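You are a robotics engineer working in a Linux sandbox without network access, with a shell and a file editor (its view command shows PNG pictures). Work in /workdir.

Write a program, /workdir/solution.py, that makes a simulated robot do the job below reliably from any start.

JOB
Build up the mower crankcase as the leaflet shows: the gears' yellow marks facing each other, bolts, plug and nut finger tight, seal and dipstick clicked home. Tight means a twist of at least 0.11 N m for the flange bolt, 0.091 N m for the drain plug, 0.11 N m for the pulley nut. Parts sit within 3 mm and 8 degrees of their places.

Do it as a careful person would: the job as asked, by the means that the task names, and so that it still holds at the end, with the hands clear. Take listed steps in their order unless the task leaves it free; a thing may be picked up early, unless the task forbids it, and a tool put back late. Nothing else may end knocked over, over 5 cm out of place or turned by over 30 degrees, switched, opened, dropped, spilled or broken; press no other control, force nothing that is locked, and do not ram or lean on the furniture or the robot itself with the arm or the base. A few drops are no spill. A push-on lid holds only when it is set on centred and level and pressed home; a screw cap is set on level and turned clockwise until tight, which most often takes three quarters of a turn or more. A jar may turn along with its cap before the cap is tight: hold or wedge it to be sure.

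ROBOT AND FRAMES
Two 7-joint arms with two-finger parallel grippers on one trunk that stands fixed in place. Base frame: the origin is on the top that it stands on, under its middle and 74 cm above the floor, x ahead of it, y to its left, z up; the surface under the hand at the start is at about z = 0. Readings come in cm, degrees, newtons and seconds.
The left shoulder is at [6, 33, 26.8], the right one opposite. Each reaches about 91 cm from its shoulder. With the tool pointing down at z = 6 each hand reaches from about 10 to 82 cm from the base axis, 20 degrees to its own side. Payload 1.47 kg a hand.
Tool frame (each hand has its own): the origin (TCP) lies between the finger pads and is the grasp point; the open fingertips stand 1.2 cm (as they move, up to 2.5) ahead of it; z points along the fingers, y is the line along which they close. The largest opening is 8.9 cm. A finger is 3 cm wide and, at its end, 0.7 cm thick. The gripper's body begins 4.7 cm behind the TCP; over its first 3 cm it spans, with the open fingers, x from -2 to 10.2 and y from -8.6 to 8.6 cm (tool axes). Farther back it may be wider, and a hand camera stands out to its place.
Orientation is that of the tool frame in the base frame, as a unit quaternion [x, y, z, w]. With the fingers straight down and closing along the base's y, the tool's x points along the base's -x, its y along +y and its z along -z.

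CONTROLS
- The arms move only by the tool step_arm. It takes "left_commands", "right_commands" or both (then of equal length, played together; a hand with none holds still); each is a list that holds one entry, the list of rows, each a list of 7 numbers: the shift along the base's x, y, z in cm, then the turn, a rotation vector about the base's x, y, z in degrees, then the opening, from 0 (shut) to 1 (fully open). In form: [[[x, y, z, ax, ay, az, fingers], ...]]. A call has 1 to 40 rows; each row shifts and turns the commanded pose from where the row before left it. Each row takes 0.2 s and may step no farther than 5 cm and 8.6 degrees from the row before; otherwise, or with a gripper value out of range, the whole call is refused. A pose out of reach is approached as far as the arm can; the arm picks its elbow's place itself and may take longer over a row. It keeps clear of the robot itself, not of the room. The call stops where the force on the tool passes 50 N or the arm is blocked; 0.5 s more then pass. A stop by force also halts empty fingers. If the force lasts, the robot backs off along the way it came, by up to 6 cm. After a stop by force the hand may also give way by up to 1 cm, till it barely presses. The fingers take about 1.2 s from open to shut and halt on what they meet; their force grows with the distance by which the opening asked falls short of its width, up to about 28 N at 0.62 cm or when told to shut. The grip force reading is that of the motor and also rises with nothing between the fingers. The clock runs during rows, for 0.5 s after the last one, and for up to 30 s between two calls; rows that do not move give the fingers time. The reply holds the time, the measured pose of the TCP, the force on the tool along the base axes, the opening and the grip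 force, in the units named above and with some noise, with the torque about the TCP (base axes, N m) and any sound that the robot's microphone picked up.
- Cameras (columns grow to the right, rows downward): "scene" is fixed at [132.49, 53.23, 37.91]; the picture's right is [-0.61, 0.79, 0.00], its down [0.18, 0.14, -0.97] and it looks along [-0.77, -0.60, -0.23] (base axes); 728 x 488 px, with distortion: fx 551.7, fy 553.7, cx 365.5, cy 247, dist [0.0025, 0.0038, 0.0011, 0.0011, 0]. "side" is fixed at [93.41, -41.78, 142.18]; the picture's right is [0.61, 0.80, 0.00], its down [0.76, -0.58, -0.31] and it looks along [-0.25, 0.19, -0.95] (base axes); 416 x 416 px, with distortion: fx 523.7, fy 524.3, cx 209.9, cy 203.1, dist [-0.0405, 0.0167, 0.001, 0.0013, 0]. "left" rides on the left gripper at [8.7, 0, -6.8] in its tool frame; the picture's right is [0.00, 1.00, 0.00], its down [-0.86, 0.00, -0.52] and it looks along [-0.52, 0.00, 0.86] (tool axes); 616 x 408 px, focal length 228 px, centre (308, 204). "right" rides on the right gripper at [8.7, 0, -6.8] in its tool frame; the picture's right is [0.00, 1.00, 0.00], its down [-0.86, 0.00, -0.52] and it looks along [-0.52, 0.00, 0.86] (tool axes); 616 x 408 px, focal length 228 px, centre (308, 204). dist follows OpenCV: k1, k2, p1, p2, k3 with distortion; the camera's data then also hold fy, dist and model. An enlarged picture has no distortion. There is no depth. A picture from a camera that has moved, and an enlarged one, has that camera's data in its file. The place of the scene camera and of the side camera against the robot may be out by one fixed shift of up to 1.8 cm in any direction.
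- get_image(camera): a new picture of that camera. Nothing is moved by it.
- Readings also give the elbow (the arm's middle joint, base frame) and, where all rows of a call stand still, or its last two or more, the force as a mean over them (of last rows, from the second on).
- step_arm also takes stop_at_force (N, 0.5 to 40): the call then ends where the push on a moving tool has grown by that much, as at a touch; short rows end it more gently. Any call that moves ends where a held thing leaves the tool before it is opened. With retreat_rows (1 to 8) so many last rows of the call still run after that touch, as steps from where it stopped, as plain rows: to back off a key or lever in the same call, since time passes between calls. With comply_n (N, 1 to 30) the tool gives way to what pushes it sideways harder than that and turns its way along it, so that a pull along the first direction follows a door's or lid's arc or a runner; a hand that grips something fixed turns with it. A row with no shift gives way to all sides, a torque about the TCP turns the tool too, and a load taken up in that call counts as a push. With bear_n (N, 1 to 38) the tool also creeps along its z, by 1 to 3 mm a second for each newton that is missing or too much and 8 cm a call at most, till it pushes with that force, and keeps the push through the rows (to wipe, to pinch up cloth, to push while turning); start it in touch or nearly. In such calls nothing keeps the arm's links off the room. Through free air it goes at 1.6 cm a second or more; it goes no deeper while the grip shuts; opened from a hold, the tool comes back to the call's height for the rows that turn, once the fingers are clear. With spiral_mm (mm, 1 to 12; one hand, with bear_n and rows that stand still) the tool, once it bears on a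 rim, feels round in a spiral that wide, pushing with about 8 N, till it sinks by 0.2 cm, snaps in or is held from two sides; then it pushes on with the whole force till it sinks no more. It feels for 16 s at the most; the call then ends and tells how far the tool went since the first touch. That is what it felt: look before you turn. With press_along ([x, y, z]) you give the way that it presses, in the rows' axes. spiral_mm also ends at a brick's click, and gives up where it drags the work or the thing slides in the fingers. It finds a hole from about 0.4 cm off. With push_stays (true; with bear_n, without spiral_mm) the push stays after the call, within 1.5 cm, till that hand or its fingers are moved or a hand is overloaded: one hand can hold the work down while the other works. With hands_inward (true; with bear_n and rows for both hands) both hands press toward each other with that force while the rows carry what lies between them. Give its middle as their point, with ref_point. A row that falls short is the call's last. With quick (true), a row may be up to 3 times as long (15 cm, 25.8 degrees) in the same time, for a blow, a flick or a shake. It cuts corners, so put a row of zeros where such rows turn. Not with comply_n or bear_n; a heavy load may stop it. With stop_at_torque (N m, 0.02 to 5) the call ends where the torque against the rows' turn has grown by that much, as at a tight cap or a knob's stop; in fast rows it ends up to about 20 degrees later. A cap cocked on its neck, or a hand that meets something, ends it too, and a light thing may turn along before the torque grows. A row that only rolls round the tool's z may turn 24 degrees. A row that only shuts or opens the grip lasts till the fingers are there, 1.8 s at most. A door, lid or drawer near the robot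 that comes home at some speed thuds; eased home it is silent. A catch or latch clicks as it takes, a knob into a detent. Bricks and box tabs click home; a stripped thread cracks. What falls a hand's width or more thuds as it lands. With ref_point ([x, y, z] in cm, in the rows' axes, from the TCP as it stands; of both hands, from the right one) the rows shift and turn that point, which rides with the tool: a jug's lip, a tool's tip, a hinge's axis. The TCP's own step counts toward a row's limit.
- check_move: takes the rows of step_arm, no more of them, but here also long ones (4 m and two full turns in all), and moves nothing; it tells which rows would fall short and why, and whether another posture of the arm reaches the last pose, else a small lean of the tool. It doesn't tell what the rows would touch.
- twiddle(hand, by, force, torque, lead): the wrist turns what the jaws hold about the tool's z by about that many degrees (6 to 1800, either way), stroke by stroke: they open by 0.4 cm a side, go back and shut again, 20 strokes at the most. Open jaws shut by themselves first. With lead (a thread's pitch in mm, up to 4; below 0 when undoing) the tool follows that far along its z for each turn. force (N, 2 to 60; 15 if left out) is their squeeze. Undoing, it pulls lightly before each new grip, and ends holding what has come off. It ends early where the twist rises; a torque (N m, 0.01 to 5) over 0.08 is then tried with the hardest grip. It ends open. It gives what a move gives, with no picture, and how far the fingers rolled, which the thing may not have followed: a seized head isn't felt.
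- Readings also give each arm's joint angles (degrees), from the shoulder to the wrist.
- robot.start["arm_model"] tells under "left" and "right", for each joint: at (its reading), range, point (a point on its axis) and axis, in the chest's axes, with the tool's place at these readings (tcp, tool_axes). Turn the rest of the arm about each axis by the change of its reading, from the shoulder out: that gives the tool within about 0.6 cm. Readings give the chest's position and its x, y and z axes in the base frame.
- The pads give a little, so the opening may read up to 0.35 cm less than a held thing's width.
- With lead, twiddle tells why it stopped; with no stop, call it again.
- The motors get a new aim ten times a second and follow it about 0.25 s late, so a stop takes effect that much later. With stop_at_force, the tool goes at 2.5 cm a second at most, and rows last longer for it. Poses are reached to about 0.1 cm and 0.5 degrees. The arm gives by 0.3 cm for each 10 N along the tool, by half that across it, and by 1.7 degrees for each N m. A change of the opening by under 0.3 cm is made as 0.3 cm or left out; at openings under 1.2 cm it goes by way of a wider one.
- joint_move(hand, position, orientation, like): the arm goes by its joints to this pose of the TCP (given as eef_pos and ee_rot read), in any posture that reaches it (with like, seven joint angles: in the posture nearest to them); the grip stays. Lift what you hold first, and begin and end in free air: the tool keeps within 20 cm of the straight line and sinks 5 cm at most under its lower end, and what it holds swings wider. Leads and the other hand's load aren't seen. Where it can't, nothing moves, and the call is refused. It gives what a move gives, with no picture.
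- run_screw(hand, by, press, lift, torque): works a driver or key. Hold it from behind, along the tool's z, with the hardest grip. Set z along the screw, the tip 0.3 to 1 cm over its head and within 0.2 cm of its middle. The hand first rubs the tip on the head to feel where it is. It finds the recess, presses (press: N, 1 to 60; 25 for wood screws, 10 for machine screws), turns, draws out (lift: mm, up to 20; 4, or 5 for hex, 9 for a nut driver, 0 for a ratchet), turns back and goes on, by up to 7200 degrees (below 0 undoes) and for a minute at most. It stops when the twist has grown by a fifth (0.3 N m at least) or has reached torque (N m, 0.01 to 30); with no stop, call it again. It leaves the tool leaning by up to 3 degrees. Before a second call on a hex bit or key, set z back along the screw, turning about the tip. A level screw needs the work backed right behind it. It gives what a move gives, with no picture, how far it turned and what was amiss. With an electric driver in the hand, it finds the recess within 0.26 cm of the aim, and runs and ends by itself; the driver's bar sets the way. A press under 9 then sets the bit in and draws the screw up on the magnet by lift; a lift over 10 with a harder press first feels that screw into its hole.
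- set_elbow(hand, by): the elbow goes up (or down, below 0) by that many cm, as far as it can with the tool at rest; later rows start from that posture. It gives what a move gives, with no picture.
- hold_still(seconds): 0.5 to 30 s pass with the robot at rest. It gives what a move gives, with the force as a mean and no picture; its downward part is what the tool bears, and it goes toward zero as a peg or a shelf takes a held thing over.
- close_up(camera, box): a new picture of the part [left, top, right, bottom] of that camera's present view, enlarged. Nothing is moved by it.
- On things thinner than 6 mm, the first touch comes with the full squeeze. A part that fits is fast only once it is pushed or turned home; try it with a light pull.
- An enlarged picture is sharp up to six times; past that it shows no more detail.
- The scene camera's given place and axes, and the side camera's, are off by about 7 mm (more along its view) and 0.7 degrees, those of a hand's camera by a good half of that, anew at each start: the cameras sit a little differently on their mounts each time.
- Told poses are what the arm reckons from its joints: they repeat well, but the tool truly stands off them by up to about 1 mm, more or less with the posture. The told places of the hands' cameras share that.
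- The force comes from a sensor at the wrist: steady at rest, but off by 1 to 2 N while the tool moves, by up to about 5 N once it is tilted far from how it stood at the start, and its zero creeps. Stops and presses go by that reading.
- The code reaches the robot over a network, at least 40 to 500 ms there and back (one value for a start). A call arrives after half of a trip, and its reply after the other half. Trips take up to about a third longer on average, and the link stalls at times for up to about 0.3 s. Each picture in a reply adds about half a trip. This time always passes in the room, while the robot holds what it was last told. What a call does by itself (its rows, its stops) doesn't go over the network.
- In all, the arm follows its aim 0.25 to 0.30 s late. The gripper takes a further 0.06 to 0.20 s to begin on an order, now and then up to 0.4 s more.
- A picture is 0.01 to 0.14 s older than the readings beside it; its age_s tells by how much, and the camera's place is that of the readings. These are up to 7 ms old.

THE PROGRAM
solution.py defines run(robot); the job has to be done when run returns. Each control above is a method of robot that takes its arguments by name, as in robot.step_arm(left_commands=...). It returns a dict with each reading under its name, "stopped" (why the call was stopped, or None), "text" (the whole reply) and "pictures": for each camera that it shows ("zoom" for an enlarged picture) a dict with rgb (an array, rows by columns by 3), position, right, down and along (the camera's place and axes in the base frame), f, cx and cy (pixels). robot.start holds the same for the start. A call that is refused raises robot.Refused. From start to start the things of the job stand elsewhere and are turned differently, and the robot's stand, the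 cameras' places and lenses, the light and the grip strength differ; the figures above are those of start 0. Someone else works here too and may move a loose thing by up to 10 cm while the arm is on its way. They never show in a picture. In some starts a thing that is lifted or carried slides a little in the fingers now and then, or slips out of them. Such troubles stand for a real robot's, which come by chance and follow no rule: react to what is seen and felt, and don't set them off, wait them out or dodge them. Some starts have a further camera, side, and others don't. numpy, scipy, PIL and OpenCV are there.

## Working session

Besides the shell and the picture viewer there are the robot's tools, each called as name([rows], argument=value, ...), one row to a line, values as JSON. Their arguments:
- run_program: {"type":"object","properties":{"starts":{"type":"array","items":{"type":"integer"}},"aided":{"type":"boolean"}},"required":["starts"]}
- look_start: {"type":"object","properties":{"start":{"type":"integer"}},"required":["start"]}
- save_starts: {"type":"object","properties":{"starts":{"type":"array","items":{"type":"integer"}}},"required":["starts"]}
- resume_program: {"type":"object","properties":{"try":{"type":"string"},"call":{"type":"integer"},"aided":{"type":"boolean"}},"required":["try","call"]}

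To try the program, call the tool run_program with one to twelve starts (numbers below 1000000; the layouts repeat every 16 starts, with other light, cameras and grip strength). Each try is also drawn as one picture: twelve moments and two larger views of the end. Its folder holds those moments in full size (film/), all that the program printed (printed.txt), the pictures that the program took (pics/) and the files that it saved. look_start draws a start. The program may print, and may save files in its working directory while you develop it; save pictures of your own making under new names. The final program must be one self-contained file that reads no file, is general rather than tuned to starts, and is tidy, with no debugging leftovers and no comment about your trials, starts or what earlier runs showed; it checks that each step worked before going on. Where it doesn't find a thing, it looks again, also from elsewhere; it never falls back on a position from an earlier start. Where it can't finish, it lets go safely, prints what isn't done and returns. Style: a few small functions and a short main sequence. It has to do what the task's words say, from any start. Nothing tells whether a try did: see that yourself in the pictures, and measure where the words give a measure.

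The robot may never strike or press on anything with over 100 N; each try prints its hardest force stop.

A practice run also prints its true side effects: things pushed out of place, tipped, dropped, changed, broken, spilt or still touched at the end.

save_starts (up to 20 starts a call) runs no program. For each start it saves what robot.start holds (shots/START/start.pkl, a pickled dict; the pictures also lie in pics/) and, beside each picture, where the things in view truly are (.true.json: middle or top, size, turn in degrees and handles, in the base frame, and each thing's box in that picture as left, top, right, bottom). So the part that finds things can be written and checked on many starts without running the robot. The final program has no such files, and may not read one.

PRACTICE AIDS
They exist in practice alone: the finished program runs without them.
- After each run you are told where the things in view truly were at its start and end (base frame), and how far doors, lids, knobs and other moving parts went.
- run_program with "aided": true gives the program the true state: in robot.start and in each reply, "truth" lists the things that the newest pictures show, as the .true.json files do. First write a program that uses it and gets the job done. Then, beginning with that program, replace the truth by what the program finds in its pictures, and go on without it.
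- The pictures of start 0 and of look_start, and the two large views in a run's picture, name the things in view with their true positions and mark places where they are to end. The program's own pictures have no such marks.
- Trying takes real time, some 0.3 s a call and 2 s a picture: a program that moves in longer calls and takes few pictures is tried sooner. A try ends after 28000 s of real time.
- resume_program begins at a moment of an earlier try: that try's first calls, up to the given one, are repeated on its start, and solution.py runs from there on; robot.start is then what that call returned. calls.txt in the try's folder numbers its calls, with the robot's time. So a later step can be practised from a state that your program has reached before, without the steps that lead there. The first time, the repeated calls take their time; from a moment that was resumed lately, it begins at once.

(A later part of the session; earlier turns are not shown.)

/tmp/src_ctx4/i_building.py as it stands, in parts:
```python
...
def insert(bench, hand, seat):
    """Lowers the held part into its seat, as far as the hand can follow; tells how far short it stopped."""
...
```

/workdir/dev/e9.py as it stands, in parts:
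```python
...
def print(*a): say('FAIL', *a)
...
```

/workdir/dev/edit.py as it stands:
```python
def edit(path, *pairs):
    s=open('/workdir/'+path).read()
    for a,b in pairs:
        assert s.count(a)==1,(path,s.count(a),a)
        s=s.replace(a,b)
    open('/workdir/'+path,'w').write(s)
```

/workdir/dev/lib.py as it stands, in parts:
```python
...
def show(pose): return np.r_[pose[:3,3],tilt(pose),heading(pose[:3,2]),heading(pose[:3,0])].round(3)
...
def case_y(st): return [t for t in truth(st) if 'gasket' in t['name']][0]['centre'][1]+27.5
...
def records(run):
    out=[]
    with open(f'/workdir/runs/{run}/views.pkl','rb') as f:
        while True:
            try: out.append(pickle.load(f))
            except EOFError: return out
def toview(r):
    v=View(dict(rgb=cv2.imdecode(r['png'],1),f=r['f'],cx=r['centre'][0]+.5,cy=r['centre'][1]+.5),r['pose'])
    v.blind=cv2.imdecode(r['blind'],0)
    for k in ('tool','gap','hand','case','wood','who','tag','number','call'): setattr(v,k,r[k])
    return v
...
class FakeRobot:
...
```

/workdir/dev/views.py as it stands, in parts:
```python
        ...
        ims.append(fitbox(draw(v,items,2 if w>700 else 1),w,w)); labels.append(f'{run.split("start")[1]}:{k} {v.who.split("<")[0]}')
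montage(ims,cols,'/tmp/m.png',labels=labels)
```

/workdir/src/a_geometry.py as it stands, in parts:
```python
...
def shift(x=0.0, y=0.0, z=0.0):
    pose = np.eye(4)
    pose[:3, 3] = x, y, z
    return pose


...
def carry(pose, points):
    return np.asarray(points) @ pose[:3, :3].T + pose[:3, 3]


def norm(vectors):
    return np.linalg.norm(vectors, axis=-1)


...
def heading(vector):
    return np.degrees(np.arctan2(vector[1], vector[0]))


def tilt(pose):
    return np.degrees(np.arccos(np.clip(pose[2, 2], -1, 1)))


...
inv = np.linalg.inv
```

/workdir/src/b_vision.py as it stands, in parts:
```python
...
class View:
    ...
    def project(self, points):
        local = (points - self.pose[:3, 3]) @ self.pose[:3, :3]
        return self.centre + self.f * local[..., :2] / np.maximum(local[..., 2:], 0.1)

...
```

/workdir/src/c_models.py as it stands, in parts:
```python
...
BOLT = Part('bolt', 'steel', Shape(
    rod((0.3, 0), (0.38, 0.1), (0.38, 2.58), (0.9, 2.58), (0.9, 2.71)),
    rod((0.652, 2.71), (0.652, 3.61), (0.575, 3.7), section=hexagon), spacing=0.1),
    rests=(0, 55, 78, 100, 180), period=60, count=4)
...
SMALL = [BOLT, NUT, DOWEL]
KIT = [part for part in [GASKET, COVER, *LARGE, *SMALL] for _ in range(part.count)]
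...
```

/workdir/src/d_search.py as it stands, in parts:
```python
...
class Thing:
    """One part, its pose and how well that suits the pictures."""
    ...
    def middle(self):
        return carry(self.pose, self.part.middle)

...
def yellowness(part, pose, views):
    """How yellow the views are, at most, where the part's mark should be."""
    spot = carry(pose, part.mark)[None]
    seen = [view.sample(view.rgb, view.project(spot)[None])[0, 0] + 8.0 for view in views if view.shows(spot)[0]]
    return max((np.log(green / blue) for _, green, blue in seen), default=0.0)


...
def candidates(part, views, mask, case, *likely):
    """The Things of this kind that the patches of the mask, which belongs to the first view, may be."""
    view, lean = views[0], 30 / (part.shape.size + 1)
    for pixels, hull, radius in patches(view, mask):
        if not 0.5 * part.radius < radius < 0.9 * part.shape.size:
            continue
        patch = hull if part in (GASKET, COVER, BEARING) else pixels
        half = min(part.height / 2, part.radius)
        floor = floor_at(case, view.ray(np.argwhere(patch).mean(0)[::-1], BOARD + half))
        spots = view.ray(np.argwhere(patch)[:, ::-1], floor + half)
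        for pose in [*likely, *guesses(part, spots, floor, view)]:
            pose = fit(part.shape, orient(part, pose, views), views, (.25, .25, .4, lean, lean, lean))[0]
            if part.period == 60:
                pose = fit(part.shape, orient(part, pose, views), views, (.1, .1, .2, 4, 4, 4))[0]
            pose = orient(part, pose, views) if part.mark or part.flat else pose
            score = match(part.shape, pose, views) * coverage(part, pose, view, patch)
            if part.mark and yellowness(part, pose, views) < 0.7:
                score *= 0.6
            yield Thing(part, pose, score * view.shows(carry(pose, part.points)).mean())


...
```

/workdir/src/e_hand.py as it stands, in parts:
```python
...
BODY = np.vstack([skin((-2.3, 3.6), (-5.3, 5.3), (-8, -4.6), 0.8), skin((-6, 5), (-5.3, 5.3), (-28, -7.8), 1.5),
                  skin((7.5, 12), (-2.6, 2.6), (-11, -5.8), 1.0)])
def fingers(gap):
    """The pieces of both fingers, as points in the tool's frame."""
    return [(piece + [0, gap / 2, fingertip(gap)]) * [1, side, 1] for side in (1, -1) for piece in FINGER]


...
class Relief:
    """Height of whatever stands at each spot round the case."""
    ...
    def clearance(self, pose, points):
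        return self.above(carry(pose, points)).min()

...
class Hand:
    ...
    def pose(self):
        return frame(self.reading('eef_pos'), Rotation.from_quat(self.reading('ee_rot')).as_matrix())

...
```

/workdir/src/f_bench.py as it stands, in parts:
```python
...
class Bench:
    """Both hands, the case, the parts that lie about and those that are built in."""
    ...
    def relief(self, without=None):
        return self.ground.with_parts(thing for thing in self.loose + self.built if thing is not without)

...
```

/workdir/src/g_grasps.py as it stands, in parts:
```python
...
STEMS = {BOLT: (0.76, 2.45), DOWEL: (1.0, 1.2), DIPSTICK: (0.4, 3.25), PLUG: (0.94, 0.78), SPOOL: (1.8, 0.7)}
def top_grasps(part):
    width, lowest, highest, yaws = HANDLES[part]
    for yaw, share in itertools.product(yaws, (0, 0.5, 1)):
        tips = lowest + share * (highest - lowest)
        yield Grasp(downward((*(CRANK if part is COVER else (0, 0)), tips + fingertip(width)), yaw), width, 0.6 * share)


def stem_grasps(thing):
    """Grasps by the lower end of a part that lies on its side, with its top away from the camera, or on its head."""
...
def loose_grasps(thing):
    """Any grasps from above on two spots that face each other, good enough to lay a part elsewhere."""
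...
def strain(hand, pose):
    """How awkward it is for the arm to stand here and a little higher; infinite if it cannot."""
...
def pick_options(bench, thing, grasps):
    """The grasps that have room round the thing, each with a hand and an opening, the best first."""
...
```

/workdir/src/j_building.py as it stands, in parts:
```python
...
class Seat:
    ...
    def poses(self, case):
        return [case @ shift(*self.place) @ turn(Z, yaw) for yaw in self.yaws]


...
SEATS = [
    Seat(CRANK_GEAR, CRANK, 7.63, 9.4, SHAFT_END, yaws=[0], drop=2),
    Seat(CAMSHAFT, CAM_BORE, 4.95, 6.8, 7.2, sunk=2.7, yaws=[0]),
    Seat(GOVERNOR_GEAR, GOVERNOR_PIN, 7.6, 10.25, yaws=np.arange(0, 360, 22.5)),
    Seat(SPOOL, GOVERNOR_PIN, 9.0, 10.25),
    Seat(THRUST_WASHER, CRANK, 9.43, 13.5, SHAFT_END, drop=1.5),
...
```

```bash
cd /workdir && cat dev/hooks.py | head -120; cat dev/fp.py; cat dev/mock.py; nproc
```

```text
# ================================================================ DEV HOOKS
import pickle, sys, time, traceback
np.set_printoptions(precision=2, suppress=True, linewidth=200)
_print = print
def say(*a):
    with open('out.txt', 'a') as f: _print(*a, file=f)
def show(pose): return np.r_[pose[:3, 3], tilt(pose), heading(pose[:3, 2]), heading(pose[:3, 0])].round(2)
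def who(skip=2):
    f, names = sys._getframe(skip), []
    while f and len(names) < 5 and f.f_code.co_name != 'run':
        names.append(f.f_code.co_name); f = f.f_back
    return '<'.join(n for n in names if n not in ('rows', 'move', '<listcomp>', '<genexpr>'))
COUNT = dict(wall=time.time(), call=0, view=0, fit=0, tag='')
_call, _look, _fit = Hand.call, Hand.look, fit
def call(self, control, **a):
    COUNT['call'] += 1
    try: r = _call(self, control, **a)
    except Slip as e:
        say(f"  #{COUNT['call']} t={self.readings['time_s']:.0f} {self.name[0]} {control} {who()} p={self.reading('eef_pos')} stopped SLIP {e} {'thud' in self.readings['text']}"); raise
    except Refusal as e:
        COUNT['call'] -= 1; say('  REFUSED', control, e, self.reading('eef_pos'), self.reading('joint angles'), {k: np.round(v, 2).tolist() for k, v in a.items() if k in ('position', 'orientation', 'like')}); raise
    if control not in ('close_up', 'get_image'):
        o = {k: v for k, v in a.items() if not k.endswith('commands') and k not in ('hand', 'position', 'orientation', 'like')}
        n = [len(v[0]) for k, v in a.items() if k.endswith('commands')]
        extra = ' '.join(l for l in r['text'].split('\n') if not l.startswith(('left_', 'right_', 'time_s', 'chest')) and 'joints allow' not in l)
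        say(f"  #{COUNT['call']} t={r['time_s']:.0f} {self.name[0]} {control}{n or ''} {o or ''} {who()} p={self.reading('eef_pos')} f={self.reading('ft_force')} g={self.gap} j={self.reading('joint angles')[[0,1,2,6]].round()} w={time.time()-COUNT['wall']:.0f} {extra[:400]}")
    return r
def look(self, *a, **k):
    v = _look(self, *a, **k); v.number = COUNT['view']; COUNT['view'] += 1
    with open('views.pkl', 'ab') as f:
        pickle.dump(dict(kind='view', number=v.number, png=cv2.imencode('.png', v.rgb)[1], f=v.f, centre=v.centre, pose=v.pose, tool=self.pose, gap=self.gap,
                         hand=self.name, case=self.case, wood=self.wood, blind=cv2.imencode('.png', v.blind)[1], who=who(), tag=COUNT['tag'], call=COUNT['call']), f)
    say(f'  view {v.number} {who()} f={v.f:.0f}')
    return v
def keep(**k):
    with open('views.pkl', 'ab') as f: pickle.dump(k, f)
_go = Hand.go
def go(self, *a, **k):
    _go(self, *a, **k)
    if k.get('rest', 1): say('     off', offset(self.aim, self.pose))
Hand.call, Hand.look, Hand.go = call, look, go
def fit(shape, pose, views, spread, *a, **k):
    r = _fit(shape, pose, views, spread, *a, **k)
    w = who()
    if not w.startswith(('candidates', 'calibrate', 'hunt', 'level')):
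        name = next((p.name for p in KIT if p.shape.solids is shape.solids), 'case')
        keep(kind='fit', name=name, start=pose, pose=r[0], score=r[1], views=[v.number for v in views], who=w)
        about = a[0] if a and a[0] is not None else np.eye(4)
        d = offset(pose, r[0])
        say(f'  fit {name} v{views[0].number} {w.split("<")[0]} s={r[1]:.2f} d={np.r_[d[:3] @ about[:3, :3], d[3:] @ about[:3, :3]]} -> {show(r[0])}')
    return r
_inspect, _pick = Bench.inspect, pick
def inspect(self, thing):
    r = _inspect(self, thing)
    say(f' inspect {thing.part.name}{"?" * thing.vague} {show(thing.pose)} ->', r and (r.part.name, show(r.pose), round(r.score, 2)))
    if r: keep(kind='fit', name=r.part.name, start=thing.pose, pose=r.pose, score=r.score, views=[COUNT['view'] - 2, COUNT['view'] - 1], who='inspect')
    return r
def pick(bench, thing, hand, grasp, opening):
    T = thing.pose @ grasp.tool
    say(f' pick {thing.part.name} {hand.name} tool {show(T)} in part {show(grasp.tool)} width {grasp.width:.2f} opening {opening:.2f} cost {grasp.cost:.2f} j {hand.joints_for(T).round()}')
    return _pick(bench, thing, hand, grasp, opening)
Bench.inspect = inspect
def pictures_back(robot):
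    robot.start.setdefault('pictures', {})
    for n in ('left', 'right'):
        if n not in robot.start['pictures']: robot.start['pictures'][n] = dict(cx=308., cy=204., f=robot.get_image(camera=n)['pictures'][n]['f'], rgb=np.zeros((408, 616, 3)))
FP={0: [50.7, 9.1, 29.3, 34.6, -30.6, 33.4], 1: [35.9, 15.7, 35.5, 37.3, -11.8, 32.1], 2: [37.2, 12.2, 33.6, 35.3, -16.9, 35.6], 3: [43.0, 17.0, 30.3, 35.0, -17.5, 35.6], 4: [36.0, 15.3, 31.5, 35.8, -16.0, 35.9], 5: [38.6, 6.7, 35.2, 32.6, -21.8, 37.2], 6: [33.6, 20.1, 37.9, 36.5, -14.4, 34.2], 7: [41.2, 21.0, 32.4, 36.5, -14.2, 31.7], 8: [37.6, 10.9, 34.2, 37.7, -26.8, 35.0], 9: [38.4, 7.9, 32.8, 36.9, -27.9, 36.8], 10: [40.2, 22.9, 28.6, 38.0, -9.4, 36.5], 11: [42.6, 18.0, 29.0, 35.9, -15.8, 37.3], 12: [40.5, 22.5, 30.8, 55.0, -33.1, 30.8], 13: [37.3, 12.1, 34.4, 37.1, -12.7, 38.0], 14: [31.8, 4.4, 38.6, 41.4, -34.3, 30.9], 15: [46.2, 2.3, 32.8, 37.0, -27.8, 33.2]}
def layout(robot): return min(FP,key=lambda k:norm(np.array(FP[k])-np.r_[robot.start['left_eef_pos'],robot.start['right_eef_pos']]))
"""runs solution.py against a kinematic mock with vision stubbed out"""
import os, sys, pickle, time
os.environ['OMP_NUM_THREADS']=os.environ['OPENBLAS_NUM_THREADS']='1'
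sys.path.insert(0,'/workdir/dev')
st=int(sys.argv[1]); import lib
rec=lib.records(sys.argv[2]) if len(sys.argv)>2 else None
os.makedirs('/workdir/runs/mock',exist_ok=True); os.chdir('/workdir/runs/mock')
for f in ('out.txt','views.pkl'):
    if os.path.exists(f): os.remove(f)
G={}; exec(compile(open('/workdir/solution.py').read(),'solution.py','exec'),G); globals().update({k:v for k,v in G.items() if not k.startswith('__')})
c=lib.case_y(st%16); K=shift(49.5,c); PARTS={p.name:p for p in KIT}
if rec: LOOSE=[r for r in rec if r['kind']=='state'][0]['things'][0]
else:
    up=lambda p,x,y:(p.name,shift(49.5+x,c+y,1),.6,False)
    ly=lambda p,x,y,r,a:(p.name,shift(49.5+x,c+y,1)@turn(Z,a)@next(p.attitudes(r)),.6,False)
    LOOSE=[up(CRANK_GEAR,12,-30),up(CAMSHAFT,5,-22),up(GOVERNOR_GEAR,12,-14),up(SPOOL,0,-30),up(THRUST_WASHER,0,-16),up(BEARING,4,-34),ly(DOWEL,10,-19,90,30),up(DOWEL,10,-7),
      (GASKET.name,shift(41.5,c-27.5,2),.6,False),up(COVER,-8,27),ly(BOLT,0,16,78,0),ly(BOLT,0,22,78,120),ly(BOLT,10,28,78,200),up(BOLT,10,35),up(SEAL,0,35),ly(DIPSTICK,-8,14,90,90),ly(PLUG,4,28,180,0),up(PULLEY,6,22),up(PULLEY_WASHER,0,38),up(NUT,5,38)]
class Robot:
    class Refused(Exception): pass
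    def __init__(s):
        s.start=pickle.load(open(f'/workdir/shots/{st%16}/start.pkl','rb')); s.r={k:v for k,v in s.start.items() if k!='pictures'}
        s.h={n:Hand(s,n,s.r) for n in ('left','right')}; s.width=1; s.t=0
    def put(s,n,T):
        s.r[n+'_eef_pos']=T[:3,3].round(2).tolist(); s.r[n+'_ee_rot']=Rotation.from_matrix(T[:3,:3]).as_quat().tolist()
    def out(s,text='',**k): s.r['time_s']=s.t; return {**s.r,'stopped':None,'text':text,'pictures':{},**k}
    def step_arm(s,left_commands=None,right_commands=None,**o):
        for n,C in (('left',left_commands),('right',right_commands)):
            if C:
                T=s.h[n].pose; assert 1<=len(C[0])<=40
                for r in C[0]:
                    assert norm(np.array(r[:3]))<=5 and norm(np.array(r[3:6]))<=8.6 and 0<=r[6]<=1,r
                    T=nudge(T,np.array(r[:6]))
                s.put(n,T); g=r[6]*8.88; s.r[n+'_finger_gap']=g if g>0 else s.width; s.t+=.2*len(C[0])+1
                j=s.h[n].joints_for(T)
                if j is not None: s.r[n+'_joint angles']=j.tolist()
        return s.out()
    def joint_move(s,hand,position,orientation,like=None):
        s.put(hand,frame(position,Rotation.from_quat(orientation).as_matrix())); s.r[hand+'_joint angles']=like; s.t+=4; return s.out()
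    def twiddle(s,**k): s.t+=40; return s.out('the twist at the wrist rose to the torque asked for')
    def hold_still(s,**k): return s.out()
    def get_image(s,camera): return s.out(pictures={camera:s.start['pictures'][camera]})
    def close_up(s,camera,box): assert box[2]>box[0] and box[3]>box[1]; return s.out(pictures={'zoom':dict(s.start['pictures'][camera],rgb=s.start['pictures'][camera]['rgb'][::2,::2].copy())})
R=Robot()
G['_fit' if '_fit' in G else 'fit']=lambda shape,pose,*a,**k:(pose,.6)
G['scan']=lambda *a:[K]; G['calibrate']=lambda v,k:(CAMERA,K,.3); G['orient']=lambda p,T,v:T; G['greenness']=lambda *a:1
G['inventory']=lambda v,k,w:[Thing(PARTS[n],T,s) for n,T,s,_ in LOOSE]
G['candidates']=lambda part,v,m,k,*likely:[Thing(part,T,.6) for T in likely if sys._getframe(2).f_locals.get('thing',sys._getframe(3).f_locals.get('thing')).part is part]
def _s(b):
    b.loose=b.loose or G['inventory'](0,0,0)
    for h in b.hands: h.wood=np.zeros(2,'f4')
G['Bench'].survey=_s
_c=G['close_on']
def close_on(hand,thing,width,*a): R.width=width-.1; return _c(hand,thing,width,*a)
G['close_on']=close_on
t=time.process_time(); G['run'](R); print('cpu',time.process_time()-t,'robot s',R.t)
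2
```

```bash
cd /workdir && python3 - <<'E'
import sys; sys.path.insert(0,'dev')
from edit import edit
edit('src/d_search.py',("""            if part.mark and yellowness(part, pose, views) < 0.7:
                score *= 0.6
""","""            sunk = carry(pose, part.points)[:, 2].min() < floor - 0.8
            if sunk or part.mark and yellowness(part, pose, views) < 0.7:
                score *= 0.6
"""))
edit('dev/mock.py',("rec=lib.records(sys.argv[2]) if len(sys.argv)>2 else None","rec=lib.records(sys.argv[2]) if len(sys.argv)>2 and sys.argv[2]!='L' else None"),
("if rec: LOOSE=","if sys.argv[2:]==['L']: LOOSE=pickle.load(open(f'/workdir/data/loose{st%16}.pkl','rb'))\nelif rec: LOOSE="),
("os.makedirs('/workdir/runs/mock',exist_ok=True); os.chdir('/workdir/runs/mock')","D=os.environ.get('MOCK','mock'); os.makedirs('/workdir/runs/'+D,exist_ok=True); os.chdir('/workdir/runs/'+D)"))
E
python3 dev/build.py dev/fp.py dev/e9.py; cat dev/t_loose.py; grep -n "def case_y" -A6 dev/lib.py; (time python3 dev/mock.py 3) 2>&1 | tail -5
```

```text
1968 lines
"""replays the 009 close looks through Bench.inspect and saves the loose things for mock.py"""
import sys; sys.path.insert(0,'/workdir/dev')
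import os; os.environ['OMP_NUM_THREADS']=os.environ['OPENBLAS_NUM_THREADS']='1'
from lib import *
import types
cv2.setNumThreads(1)
PARTS={p.name:p for p in KIT}
def one(st):
    R=records(f'009_start{st}'); b=Bench(FakeRobot(st)); b.loose=[Thing(PARTS[n],p,s) for n,p,s in [r for r in R if r['kind']=='loose'][0]['things']]
    for t in b.loose: t.vague=t.part in SMALL
    V=[r for r in R if r['kind']=='view' and r['tag']]; lines=[]
    for a,c in zip(V[::2],V[1::2]):
        th=[t for t in b.loose if np.allclose(t.pose,a['tag'][1])]
        if not th: continue
        views=[toview(a),toview(c)]; b.case=K=views[0].case; b.regard=lambda *x:(types.SimpleNamespace(case=K),views)
        b.inspect(th[0])
    for t in sorted(b.loose,key=lambda t:KIT.index(t.part)):
        if t.part in SMALL or 3<tilt(t.pose) or t.score<.45: lines.append(f'{st} {t.part.name[:9]:9}{"?"*t.vague} {t.score:.2f} {show(inv(b.case)@t.pose).round(1)[:5]} low {t.points[:,2].min():.2f}')
    lines.append(f'{st} count {len(b.loose)} missing {[p.name for p in set(KIT) if sum(t.part is p for t in b.loose)!=p.count]}')
    pickle.dump([(t.part.name,t.pose,t.score,t.vague) for t in b.loose],open(f'/workdir/data/loose{st%16}.pkl','wb'))
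    return lines
if __name__=='__main__':
    from multiprocessing import Pool
    for lines in Pool(2).imap(one,map(int,sys.argv[1:])): print('\n'.join(lines))
46:def case_y(st): return [t for t in truth(st) if 'gasket' in t['name']][0]['centre'][1]+27.5
47-def calibrated(log,c,tags=('cal','case')):
48-    """views with calibrated poses; view.case is the case pose for that hand"""
49-    V=[]
50-    for p in log:
51-        tool=frame(p['pos'],p['R']); v=View(p,tool@CAMERA); v.tool=tool; v.tag=p['tag']; v.hand=p['hand']; V.append(v)
52-    for hand in ('left','right'):
bad [] last 19

real	0m46.921s
user	0m46.356s
sys	0m0.234s
```

```bash
cd /workdir && printf '%s\n' 1 2 5 6 9 12 13 15 | xargs -P2 -I{} sh -c 'MOCK=mock{} timeout 280 python3 dev/mock.py {} L 2>&1 | tail -2 | tr "\n" " " | sed "s/^/{}: /"; echo; grep -h "FAIL\|SHOVE \|LAY DOWN\|GAVE" runs/mock{}/out.txt | sort | uniq -c | sed "s/^/   {}: /"'
```

```text
1: bad [15] last 19 
   1:       2  LAY DOWN bolt
   1:       1  LAY DOWN nut
   1:       1  SHOVE bolt [ 64.56  23.38   1.92 110.79 -45.14  87.77]
   1:       1  SHOVE dipstick [ 59.46   9.22   2.    90.24  86.18 -97.43]
   1:      14  SHOVE dipstick [ 59.46  11.62   2.    90.24  86.18 -97.43]
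   1:       1 FAIL cpu 71.9250718 robot s 2307.0000000000146
   1:      14 FAIL the fingers have no room at the dipstick; trying again
   1:       1 GAVE UP the dipstick could not be built in
2: bad [13, 15] last 19 
   2:       1  LAY DOWN bolt
   2:       1  LAY DOWN nut
   2:       1  SHOVE bolt [ 66.78  15.85   0.35  78.3   88.6  167.22]
   2:       9  SHOVE bolt [ 66.79   1.44   0.35  78.3   88.6  167.22]
   2:       1  SHOVE bolt [ 66.79   3.84   0.35  78.3   88.6  167.22]
   2:       1  SHOVE bolt [ 66.79   6.24   0.35  78.3   88.6  167.22]
   2:       1  SHOVE bolt [ 66.79   8.64   0.35  78.3   88.6  167.22]
   2:      21  SHOVE bolt [ 66.79  -0.96   0.35  78.3   88.6  167.22]
   2:      21  SHOVE bolt [ 66.79  -3.36   0.35  78.3   88.6  167.22]
   2:       8  SHOVE bolt [ 66.79  -5.76   0.35  78.3   88.6  167.22]
   2:       1  SHOVE bolt [ 66.79  11.04   0.35  78.3   88.6  167.22]
   2:       1  SHOVE bolt [ 66.79  13.44   0.35  78.3   88.6  167.22]
   2:       1 FAIL cpu 158.16553346700002 robot s 4257.999999999991
   2:      16 FAIL the bolt lies badly; trying again
   2:      14 FAIL the dipstick is nowhere to be seen; trying again
   2:       1 GAVE UP the bolt could not be built in
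   2:       1 GAVE UP the dipstick could not be built in
5: bad [12, 13] last 19 
   5:       1  LAY DOWN bolt
   5:       1  LAY DOWN dipstick
   5:      14  SHOVE bolt [ 59.2    9.37   1.39  78.15 -66.48  -7.83]
   5:      15  SHOVE bolt [ 59.95   0.92   1.28  77.88 -29.96  29.17]
   5:       1  SHOVE dipstick [ 65.08  10.76   2.07  89.94 169.42 154.24]
   5:       1 FAIL cpu 95.695204564 robot s 2439.0000000000177
   5:      29 FAIL the fingers have no room at the bolt; trying again
   5:       2 GAVE UP the bolt could not be built in
6: bad [] last 19 
   6:       2  LAY DOWN bolt
   6:       1  LAY DOWN nut
   6:       1  SHOVE bolt [58.49 19.32  1.36 78.75 -1.63 75.31]
   6:       1 FAIL cpu 52.848166645 robot s 2157.600000000013
9: bad [] last 19 
   9:       2  LAY DOWN bolt
   9:       1 FAIL cpu 51.910900095 robot s 2102.8000000000134
13: bad [13, 15] last 19 
   13:       2  LAY DOWN nut
   13:       1 FAIL cpu 53.483724975 robot s 2112.2000000000257
   13:      14 FAIL the bolt is nowhere to be seen; trying again
   13:      14 FAIL the dipstick is nowhere to be seen; trying again
   13:       1 GAVE UP the bolt could not be built in
   13:       1 GAVE UP the dipstick could not be built in
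12: bad [12, 13] last 19 
   12:       1  LAY DOWN bolt
   12:       1  LAY DOWN drain plug
   12:       1  LAY DOWN nut
   12:      14  SHOVE bolt [  61.27   19.77    1.45   78.38 -164.46  -76.74]
   12:       1  SHOVE bolt [  63.59   20.39    1.45   78.38 -164.46  -76.74]
   12:      14  SHOVE bolt [58.33  8.11  1.39 78.67 15.33 92.61]
   12:       1  SHOVE nut [65.92 43.14  0.61 39.46 -3.71  1.62]
   12:       3  SHOVE nut [65.92 45.54  0.61 39.46 -3.71  1.62]
   12:       5  SHOVE nut [65.92 47.94  0.61 39.46 -3.71  1.62]
   12:       3  SHOVE nut [65.92 50.34  0.61 39.46 -3.71  1.62]
   12:       1 FAIL cpu 110.158284399 robot s 2670.200000000011
   12:      28 FAIL the fingers have no room at the bolt; trying again
   12:       3 FAIL the nut lies badly; trying again
   12:       2 GAVE UP the bolt could not be built in
15: bad [6, 7] last 19 
   15:       2  LAY DOWN bolt
   15:       1  LAY DOWN drain plug
   15:       1  SHOVE bolt [  56.58    4.82    1.43   76.86 -170.39  -89.77]
   15:       1  SHOVE bolt [  64.05   -7.81    1.32   78.07  115.59 -167.48]
   15:      28  SHOVE dowel [ 65.52 -10.83  -0.56  82.76   4.19   4.76]
   15:       1 FAIL cpu 127.638817875 robot s 2494.6000000000136
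   15:       1 FAIL the fingers have no room at the bolt; trying again
   15:      28 FAIL the fingers have no room at the dowel; trying again
   15:       2 GAVE UP the dowel could not be built in
```

```bash
cd /workdir && cat dev/t_room.py; cat dev/lib.py | head -45; python3 - <<'E'
import sys; sys.path.insert(0,'/workdir/dev')
from lib import *
for st in (1,2,5,6,9,12,13,15):
    L=pickle.load(open(f'data/loose{st}.pkl','rb')); K=shift(49.5,case_y(st))
    print(st,'case y',round(case_y(st),1))
    for n,p,s,v in L:
        P={q.name:q for q in KIT}[n]
        if P in SMALL or tilt(p)>5: print('   ',n,'?'*v,round(s,2),show(inv(K)@p).round(1)[:5], carry(inv(K)@p,P.middle).round(1))
E
```

```text
"""share of randomly lying parts near the fittings that have a grasp"""
import sys; sys.path.insert(0,'/workdir/dev')
import os; os.environ['OMP_NUM_THREADS']=os.environ['OPENBLAS_NUM_THREADS']='1'
from lib import *
def bench(c):
    b=Bench(FakeRobot(0)); K=shift(49.5,c); b.case=K; b.ground=Relief(K)
    for h in b.hands: h.case=K
    return b
def lying(b,part,rest,rng,zone):
    while True:
        x,y=rng.uniform(zone[0],zone[1]),rng.uniform(zone[2],zone[3]); at=carry(b.case,(x,y,0))
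        t=Thing(part,shift(*at[:2],floor_at(b.case,at))@turn(Z,rng.uniform(0,360))@next(part.attitudes(rest)))
        low=t.points[t.points[:,2]<t.points[:,2].min()+.1]
        if b.ground.above(t.points).min()>-.02 and b.ground.above(low).max()<.15: return t
if __name__=='__main__':
    part={p.name:p for p in KIT}[sys.argv[1]]; rest=int(sys.argv[2]); rng=np.random.default_rng(int(sys.argv[3])); out=[]
    for i in range(int(sys.argv[4])):
        b=bench(rng.choice([-10,-5,0,5,10])); t=lying(b,part,rest,rng,(7.5,17.5,-12,22) if i%3 else (-16,10,-18,20)); b.loose=[t]; t0=time.process_time()
        o=pick_options(b,t,stem_grasps(t),b.hands); l=o or pick_options(b,t,loose_grasps(t),b.hands)
        out.append((carry(inv(b.case),t.middle)[:2],heading(t.pose[:3,2]),o[0][0] if o else np.inf,l[0][0] if l else np.inf,time.process_time()-t0,b.case[1,3]))
    pickle.dump(out,open(f'/tmp/room{sys.argv[3]}.pkl','wb'))
    c=np.array([o[2:5] for o in out]); print(part.name,'stem',np.isfinite(c[:,0]).mean(),'cost>2',(c[:,0]>2).mean(),'any',np.isfinite(c[:,1]).mean(),'cpu',c[:,2].mean())
    for o in out:
        if o[2]==np.inf: print(o[0].round(1),round(o[1]),o[5],'loose',round(o[3],2))
"""dev: loads src/*.py into one namespace and adds drawing helpers"""
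import glob, os, sys, pickle, json, time
from util import *
for _f in sorted(glob.glob('/workdir/src/[a-y]_*.py')):
    exec(compile(open(_f).read(), _f, 'exec'))
def told(p):
    R=np.array([p['right'],p['down'],p['along']]).T
    u,_,v=np.linalg.svd(R)
    return frame(p['position'],u@v)
def draw(view,items,scale=2,gamma=.8,box=None):
    im=cv2.resize((255*(view.rgb[...,::-1]/255.)**gamma).astype('u1'),None,fx=scale,fy=scale,interpolation=cv2.INTER_CUBIC)
    for k,(shape,pose) in enumerate(items):
        pts,px,n=view.trace(shape,pose)
        if not len(px): continue
        c=view.contrast(px[:,None],n)[:,0]
        for p,cc in zip(px,c):
            cv2.circle(im,tuple(np.int32(((p+.5)*scale-.5)*8)),8,(0,255,0) if cc>.35 else (0,0,255),-1,cv2.LINE_AA,3)
    if box is not None:
        x0,y0,x1,y1=[int(max(b,0)*scale) for b in box]; im=im[y0:y1,x0:x1]
    return im
def show(pose): return np.r_[pose[:3,3],tilt(pose),heading(pose[:3,2]),heading(pose[:3,0])].round(3)
def crisp(shape,pose,views):
    c=[]
    for v in views:
        pts,px,n=v.trace(shape,pose)
        if len(px): c.append(v.contrast(px[:,None],n)[:,0]**2)
    return np.concatenate(c).mean() if c else 0
def refine(make,g,cases,spread,keys=None,span=.06,rounds=2,n=7,searches=0):
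    """cases: list of [views,pose]; scans each dimension"""
    for it in range(rounds):
        S=make(g)
        for c in cases: c[1]=fit(S,c[1],c[0],spread,searches=searches)[0]
        for k in keys or g:
            vals=g[k]+np.linspace(-span,span,n)
            sc=np.array([np.mean([crisp(S,T,v) for v,T in cases]) for S in (make({**g,k:x}) for x in vals)])
            i=int(np.argmax(sc)); x=vals[i]
            if 0<i<n-1: x+=(vals[1]-vals[0])*.5*(sc[i+1]-sc[i-1])/(2*sc[i]-sc[i-1]-sc[i+1]+1e-12)
            g[k]=round(float(x),3)
        span*=.6
    return g
def truth(st):
    T={}
    for f in glob.glob(f'/workdir/shots/{st}/pics/*.true.json'):
        for t in json.load(open(f))['things']: T[(t['name'],tuple(t['centre']))]=t
    return list(T.values())
1 case y 10.0
    pulley  0.7 [ 2.2 42.9  0.6 12.3 90.4] [ 2.2 43.1  1.6]
    nut  0.62 [  13.9   22.4    1.     3.  -114.2] [13.9 22.4  1.6]
    bolt  0.48 [-12.5  16.2   1.3  77.9 -53.9] [-11.4  14.7   1.7]
    bolt  0.56 [ 15.1  13.4   1.9 110.8 -45.1] [16.3 12.2  1.3]
    bolt  0.51 [-14.2   9.5   1.3  78.5 114.2] [-14.9  11.1   1.7]
    bolt  0.6 [ 17.5   4.9   0.3  55.1 140.3] [16.3  5.9  1.4]
    dipstick  0.48 [10.  -0.8  2.  90.2 86.2] [10.2  2.1  2. ]
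    dowel  0.72 [12.8 -3.9  1.   0.  52.2] [12.8 -3.9  2.2]
    dowel  0.54 [17.1 -5.9  0.4 88.4  4.5] [18.3 -5.8  0.4]
2 case y 5.0
    nut  0.58 [16.6 20.   0.7 38.2  5.1] [16.9 20.   1.1]
    bolt  0.5 [  -7.    13.4    1.3   78.5 -179.9] [-8.8 13.4  1.7]
    bolt  0.5 [17.3 10.8  0.4 78.3 88.6] [17.3 12.7  0.7]
    bolt  0.55 [ 15.    9.1   1.3  78.6 -92.7] [14.9  7.3  1.7]
    dowel  0.58 [ 18.4   4.    0.5  89.7 179.8] [17.2  4.   0.5]
    bolt  0.5 [ 16.1  -1.5   1.3  78.3 152.7] [14.4 -0.6  1.7]
    dowel  0.62 [13.7 -7.   1.4 60.8 89. ] [13.7 -6.   2. ]
5 case y 0.0
    seal  0.73 [ 2.2 41.8  0.7 25.3 90.4] [ 2.2 42.   1.1]
    nut  0.59 [ 12.3  37.8   1.    0.  106.3] [12.3 37.8  1.5]
    bolt  0.46 [ 13.7  20.6   1.4  78.3 -55.8] [14.7 19.1  1.8]
    bolt  0.48 [ -6.3  15.7   1.4  78.6 -55.2] [-5.2 14.2  1.7]
    dipstick  0.69 [ 15.6  10.8   2.1  89.9 169.4] [12.7 11.3  2.1]
    bolt  0.41 [  9.7   9.4   1.4  78.2 -66.5] [10.4  7.7  1.8]
    dowel  0.59 [16.8  5.   0.1  0.  50.5] [16.8  5.   1.3]
    bolt  0.51 [ 10.4   0.9   1.3  77.9 -30. ] [12.   0.   1.7]
    dowel  0.72 [ 10.1 -10.2   1.    2.3 -80.3] [ 10.1 -10.2   2.2]
6 case y 10.0
    nut  0.58 [ 6.  42.3  0.   0.  95.4] [ 6.  42.3  0.6]
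    seal  0.66 [14.  41.2  0.9 35.3 89.8] [14.  41.4  1.3]
    bolt  0.43 [-0.9 14.9  1.4 78.6 72.2] [-0.3 16.6  1.8]
    bolt  0.43 [  19.6   16.1    0.3   69.7 -167.5] [17.9 15.7  0.9]
    dipstick  0.64 [  -1.7   16.5    2.2   91.9 -132.5] [-3.6 14.3  2.1]
    bolt  0.4 [ 9.   9.3  1.4 78.8 -1.6] [10.8  9.3  1.7]
    bolt  0.45 [13.3  4.2  1.3 78.5 28. ] [14.9  5.1  1.7]
    dowel  0.71 [ 17.1 -19.4   0.    0.   90.6] [ 17.1 -19.4   1.2]
    dowel  0.73 [ 16.8 -34.3   0.    0.   75.4] [ 16.8 -34.3   1.2]
9 case y -10.0
    pulley  0.69 [-4.7 42.5  0.7 14.1 91. ] [-4.7 42.7  1.6]
    seal  0.71 [ 3.5 41.7  0.7 26.9 90.6] [ 3.5 41.9  1.2]
    nut  0.62 [  15.8   20.6    1.     0.  -129.6] [15.8 20.6  1.5]
    bolt  0.46 [   2.3   15.7    1.4   78.5 -172.2] [ 0.6 15.5  1.7]
    bolt  0.47 [ 12.6  11.6   1.4  78.  170.7] [10.8 11.9  1.8]
    bolt  0.58 [ 19.8   6.8   0.3  78.2 165.7] [18.   7.2  0.7]
    dipstick  0.68 [  9.5   5.2   1.9  89.8 -16.5] [12.3  4.4  1.9]
    bolt  0.51 [ 10.7  -0.2   1.4  78.4 -11. ] [12.5 -0.6  1.8]
    dowel  0.51 [16.9  1.3  0.1  0.  14.9] [16.9  1.3  1.3]
    dowel  0.57 [ 15.5 -27.5   1.2   1.2 -20.5] [ 15.5 -27.5   2.4]
12 case y 10.0
    seal  0.67 [10.4 41.2  0.9 35.3 90.1] [10.4 41.4  1.3]
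    nut  0.52 [16.4 37.9  0.6 39.5 -3.7] [16.8 37.9  1. ]
    drain plug  0.57 [ 17.   26.6   1.2 104.8  -6.9] [18.  26.5  0.9]
    dipstick  0.65 [  7.4  17.3   2.   89.7 -64.7] [ 8.6 14.6  2. ]
    bolt  0.47 [  -0.6   13.8    1.4   78.1 -179.4] [-2.4 13.7  1.8]
    bolt  0.41 [  14.1   10.4    1.5   78.4 -164.5] [12.3  9.9  1.8]
    bolt  0.52 [ 15.    8.5   1.8 109.2 -13.3] [16.7  8.1  1.1]
    bolt  0.46 [ 8.8 -1.9  1.4 78.7 15.3] [10.6 -1.4  1.8]
    dowel  0.63 [  16.6  -10.6    0.     0.  -168.7] [ 16.6 -10.6   1.2]
    dowel  0.67 [ 16.6 -20.9   0.    0.   38.4] [ 16.6 -20.9   1.2]
13 case y 5.0
    nut  0.5 [17.  29.1  0.9 89.3 -6.8] [17.5 29.   0.9]
    bolt  0.57 [12.8 18.5  1.2  0.  72.2] [12.8 18.5  3.1]
    bolt  0.44 [  10.    16.4    1.4   78.7 -122.6] [ 9.  14.9  1.7]
    bolt  0.47 [ -8.2  15.6   1.4  78.9 -46.8] [-6.9 14.3  1.7]
    dowel  0.67 [  16.8    8.4    0.     0.  -125.5] [16.8  8.4  1.2]
    dowel  0.44 [ 10.9 -43.4   0.6  86.3  75.7] [ 11.2 -42.2   0.6]
15 case y -10.0
    bolt ? 0.25 [ 16.9 -22.7   0.    0.    0. ] [ 16.9 -22.7   1.8]
    drain plug  0.58 [ 17.8  35.3   1.2 104.4  -2.6] [18.8 35.3  1. ]
    nut  0.43 [ 11.   29.2   1.1   0.  161.3] [11.  29.2  1.6]
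    dipstick  0.65 [ -3.2  19.1   2.   88.6 -16.6] [-0.4 18.2  2.1]
    bolt  0.49 [ -8.1  13.5   1.4  78.1 100. ] [-8.4 15.2  1.8]
    bolt  0.43 [   7.1   14.8    1.4   76.9 -170.4] [ 5.3 14.5  1.8]
    bolt  0.5 [  6.5  19.5   1.3  78.5 -32.9] [ 8.  18.5  1.7]
    bolt  0.48 [ 14.6   2.2   1.3  78.1 115.6] [13.8  3.8  1.7]
    dowel  0.5 [16.  -0.8 -0.6 82.8  4.2] [17.2 -0.7 -0.4]
```

```bash
cd /workdir && cat > dev/t_map.py <<'E'
import sys; sys.path.insert(0,'/workdir/dev')
from lib import *
P={q.name:q for q in KIT}
def bench(st):
    b=Bench(FakeRobot(st)); K=shift(49.5,case_y(st)); b.case=K; b.ground=Relief(K)
    for h in b.hands: h.case=K
    b.loose=[Thing(P[n],p,s) for n,p,s,v in pickle.load(open(f'/workdir/data/loose{st}.pkl','rb'))]
    return b
def picture(b,box=(2,22,-14,26),scale=2):
    h=b.relief().height; x0,x1,y0,y1=[int((v-c)/.1) for v,c in zip(box,np.repeat(Relief.CORNER,2))]
    im=cv2.applyColorMap(np.uint8(np.clip(h[x0:x1,y0:y1]/5,0,1)*255),cv2.COLORMAP_TURBO)
    return cv2.resize(im,None,fx=scale,fy=scale,interpolation=cv2.INTER_NEAREST)
if __name__=='__main__':
    ims=[]
    for st in map(int,sys.argv[1:]):
        im=picture(bench(st)); cv2.putText(im,str(st),(5,25),0,.8,(255,255,255),2); ims.append(im)
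    cv2.imwrite('/tmp/m.png',np.vstack([np.hstack(ims[k:k+2]) for k in range(0,len(ims),2)]))
E
python3 dev/t_map.py 1 2 5 12 15 9; ls runs | grep 009
```

```text
009_start17
009_start18
009_start21
009_start22
009_start25
009_start28
009_start29
009_start31
```

View /tmp/m.png

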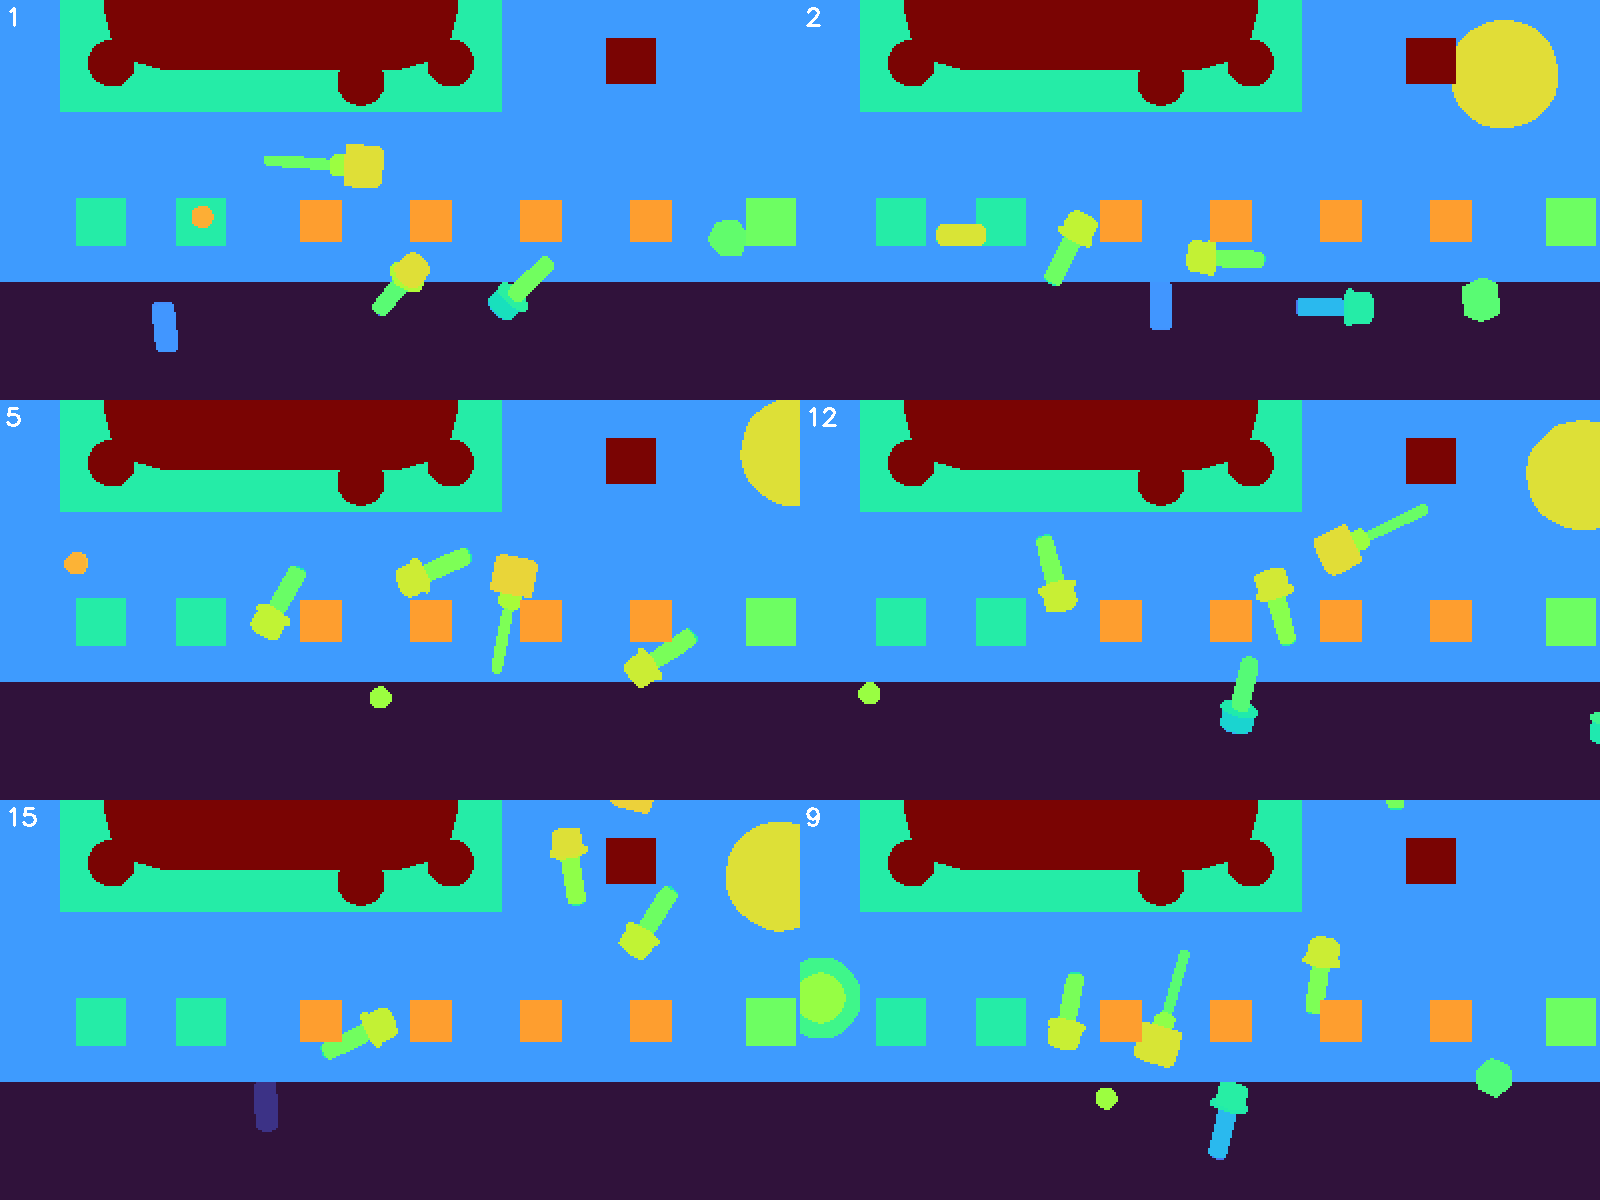

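```bash
cd /workdir && cat > /tmp/why.py <<'E'
import sys; sys.path.insert(0,'/workdir/dev')
from t_map import *
exec(open('/workdir/src/j_building.py').read())
def built(b,n): b.built=[Thing(s.part,s.poses(b.case)[0]) for s in SEATS[:n]]
for st,name,near,n in ((1,'dipstick',(10,2),15),(5,'bolt',(10.4,7.7),10),(5,'bolt',(12,0),10),(12,'bolt',(10.6,-1.4),10),(12,'bolt',(12.3,9.9),10),(2,'bolt',(17.3,12.7),10),(6,'bolt',(10.8,9.3),10),(15,'bolt',(5.3,14.5),10),(15,'bolt',(13.8,3.8),10),(12,'nut',(16.8,37.9),19)):
    b=bench(st); built(b,n); b.loose=[t for t in b.loose if t.part not in [s.part for s in SEATS[:n]] or t.part is BOLT]
    t=min((t for t in b.loose if t.part.name==name),key=lambda t:norm(carry(inv(b.case),t.middle)[:2]-near))
    rel=b.relief(t); print(st,name,near,'base',t.middle.round(1),'top heading',round(heading(t.pose[:3,2])))
    for label,G in (('stem',list(stem_grasps(t)) if t.part in STEMS else []),('loose',list(loose_grasps(t))),('top',list(top_grasps(t.part)) if tilt(t.pose)<48 else [])):
        if not G: continue
        f=[g for g in G if rel.clearance(t.pose@g.tool,np.vstack(fingers(g.width+.5)+fingers(g.width)))>.05 and tilt(t.pose@g.tool)>130]
        a=[g for g in f if rel.clearance(t.pose@g.tool,BODY)>.05]
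        o=pick_options(b,t,G)
        print('    ',label,len(G),'fingers ok',len(f),'body ok',len(a),'options',len(o),o and (round(o[0][0],2),o[0][1].name,round(strain(o[0][1],t.pose@o[0][2].tool),2),show(t.pose@o[0][2].tool).round()[3:]))
E
python3 /tmp/why.py
```

```text
1 dipstick (10, 2) base [59.7 12.1  2. ] top heading 86
     stem 150 fingers ok 0 body ok 0 options 0 []
     loose 84 fingers ok 0 body ok 0 options 0 []
5 bolt (10.4, 7.7) base [59.9  7.7  1.8] top heading -66
     stem 150 fingers ok 0 body ok 0 options 0 []
     loose 200 fingers ok 0 body ok 0 options 0 []
5 bolt (12, 0) base [61.5  0.   1.7] top heading -30
     stem 150 fingers ok 0 body ok 0 options 0 []
     loose 198 fingers ok 0 body ok 0 options 0 []
12 bolt (10.6, -1.4) base [60.1  8.6  1.8] top heading 15
     stem 150 fingers ok 27 body ok 0 options 0 []
     loose 200 fingers ok 8 body ok 0 options 0 []
12 bolt (12.3, 9.9) base [61.8 19.9  1.8] top heading -164
     stem 150 fingers ok 0 body ok 0 options 0 []
     loose 200 fingers ok 4 body ok 0 options 0 []
2 bolt (17.3, 12.7) base [66.8 17.7  0.7] top heading 89
     stem 150 fingers ok 3 body ok 3 options 0 []
     loose 200 fingers ok 0 body ok 0 options 0 []
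6 bolt (10.8, 9.3) base [60.3 19.3  1.7] top heading -2
     stem 150 fingers ok 38 body ok 2 options 2 (np.float64(4.79), 'left', np.float64(0.53), array([ 158., -112.,  172.]))
     loose 200 fingers ok 4 body ok 1 options 1 (np.float64(1.39), 'left', np.float64(0.03), array([180., 137.,  -2.]))
15 bolt (5.3, 14.5) base [54.8  4.5  1.8] top heading -170
     stem 150 fingers ok 2 body ok 0 options 0 []
     loose 174 fingers ok 4 body ok 2 options 4 (np.float64(1.84), 'right', np.float64(0.06), array([ 180., -171.,   10.]))
15 bolt (13.8, 3.8) base [63.3 -6.2  1.7] top heading 116
     stem 150 fingers ok 0 body ok 0 options 0 []
     loose 200 fingers ok 0 body ok 0 options 0 []
12 nut (16.8, 37.9) base [66.3 47.9  1. ] top heading -4
     loose 58 fingers ok 0 body ok 0 options 0 []
     top 18 fingers ok 4 body ok 2 options 0 []
```

```bash
cd /workdir && python3 - <<'E'
import sys; sys.path.insert(0,'/workdir/dev')
from lib import *
ims=[]
for st in (21,28,17,18):
    R=records(f'009_start{st}'); V=[r for r in R if r['kind']=='view' and not r['tag']]
    best=None
    for r in V:
        v=toview(r); p=np.array([[62,case_y(st%16)+6,1.]])
        d=norm(v.project(p)[0]-np.array(v.rgb.shape[1::-1])/2)
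        if 'survey' in r['who'] and (best is None or d<best[0]): best=(d,v)
    ims.append(cv2.resize(best[1].rgb[...,::-1],(800,int(800*best[1].rgb.shape[0]/best[1].rgb.shape[1]))))
h=min(i.shape[0] for i in ims); ims=[i[:h] for i in ims]
cv2.imwrite('/tmp/m.png',np.vstack([np.hstack(ims[:2]),np.hstack(ims[2:])]))
E
```

```text
(no output)
```

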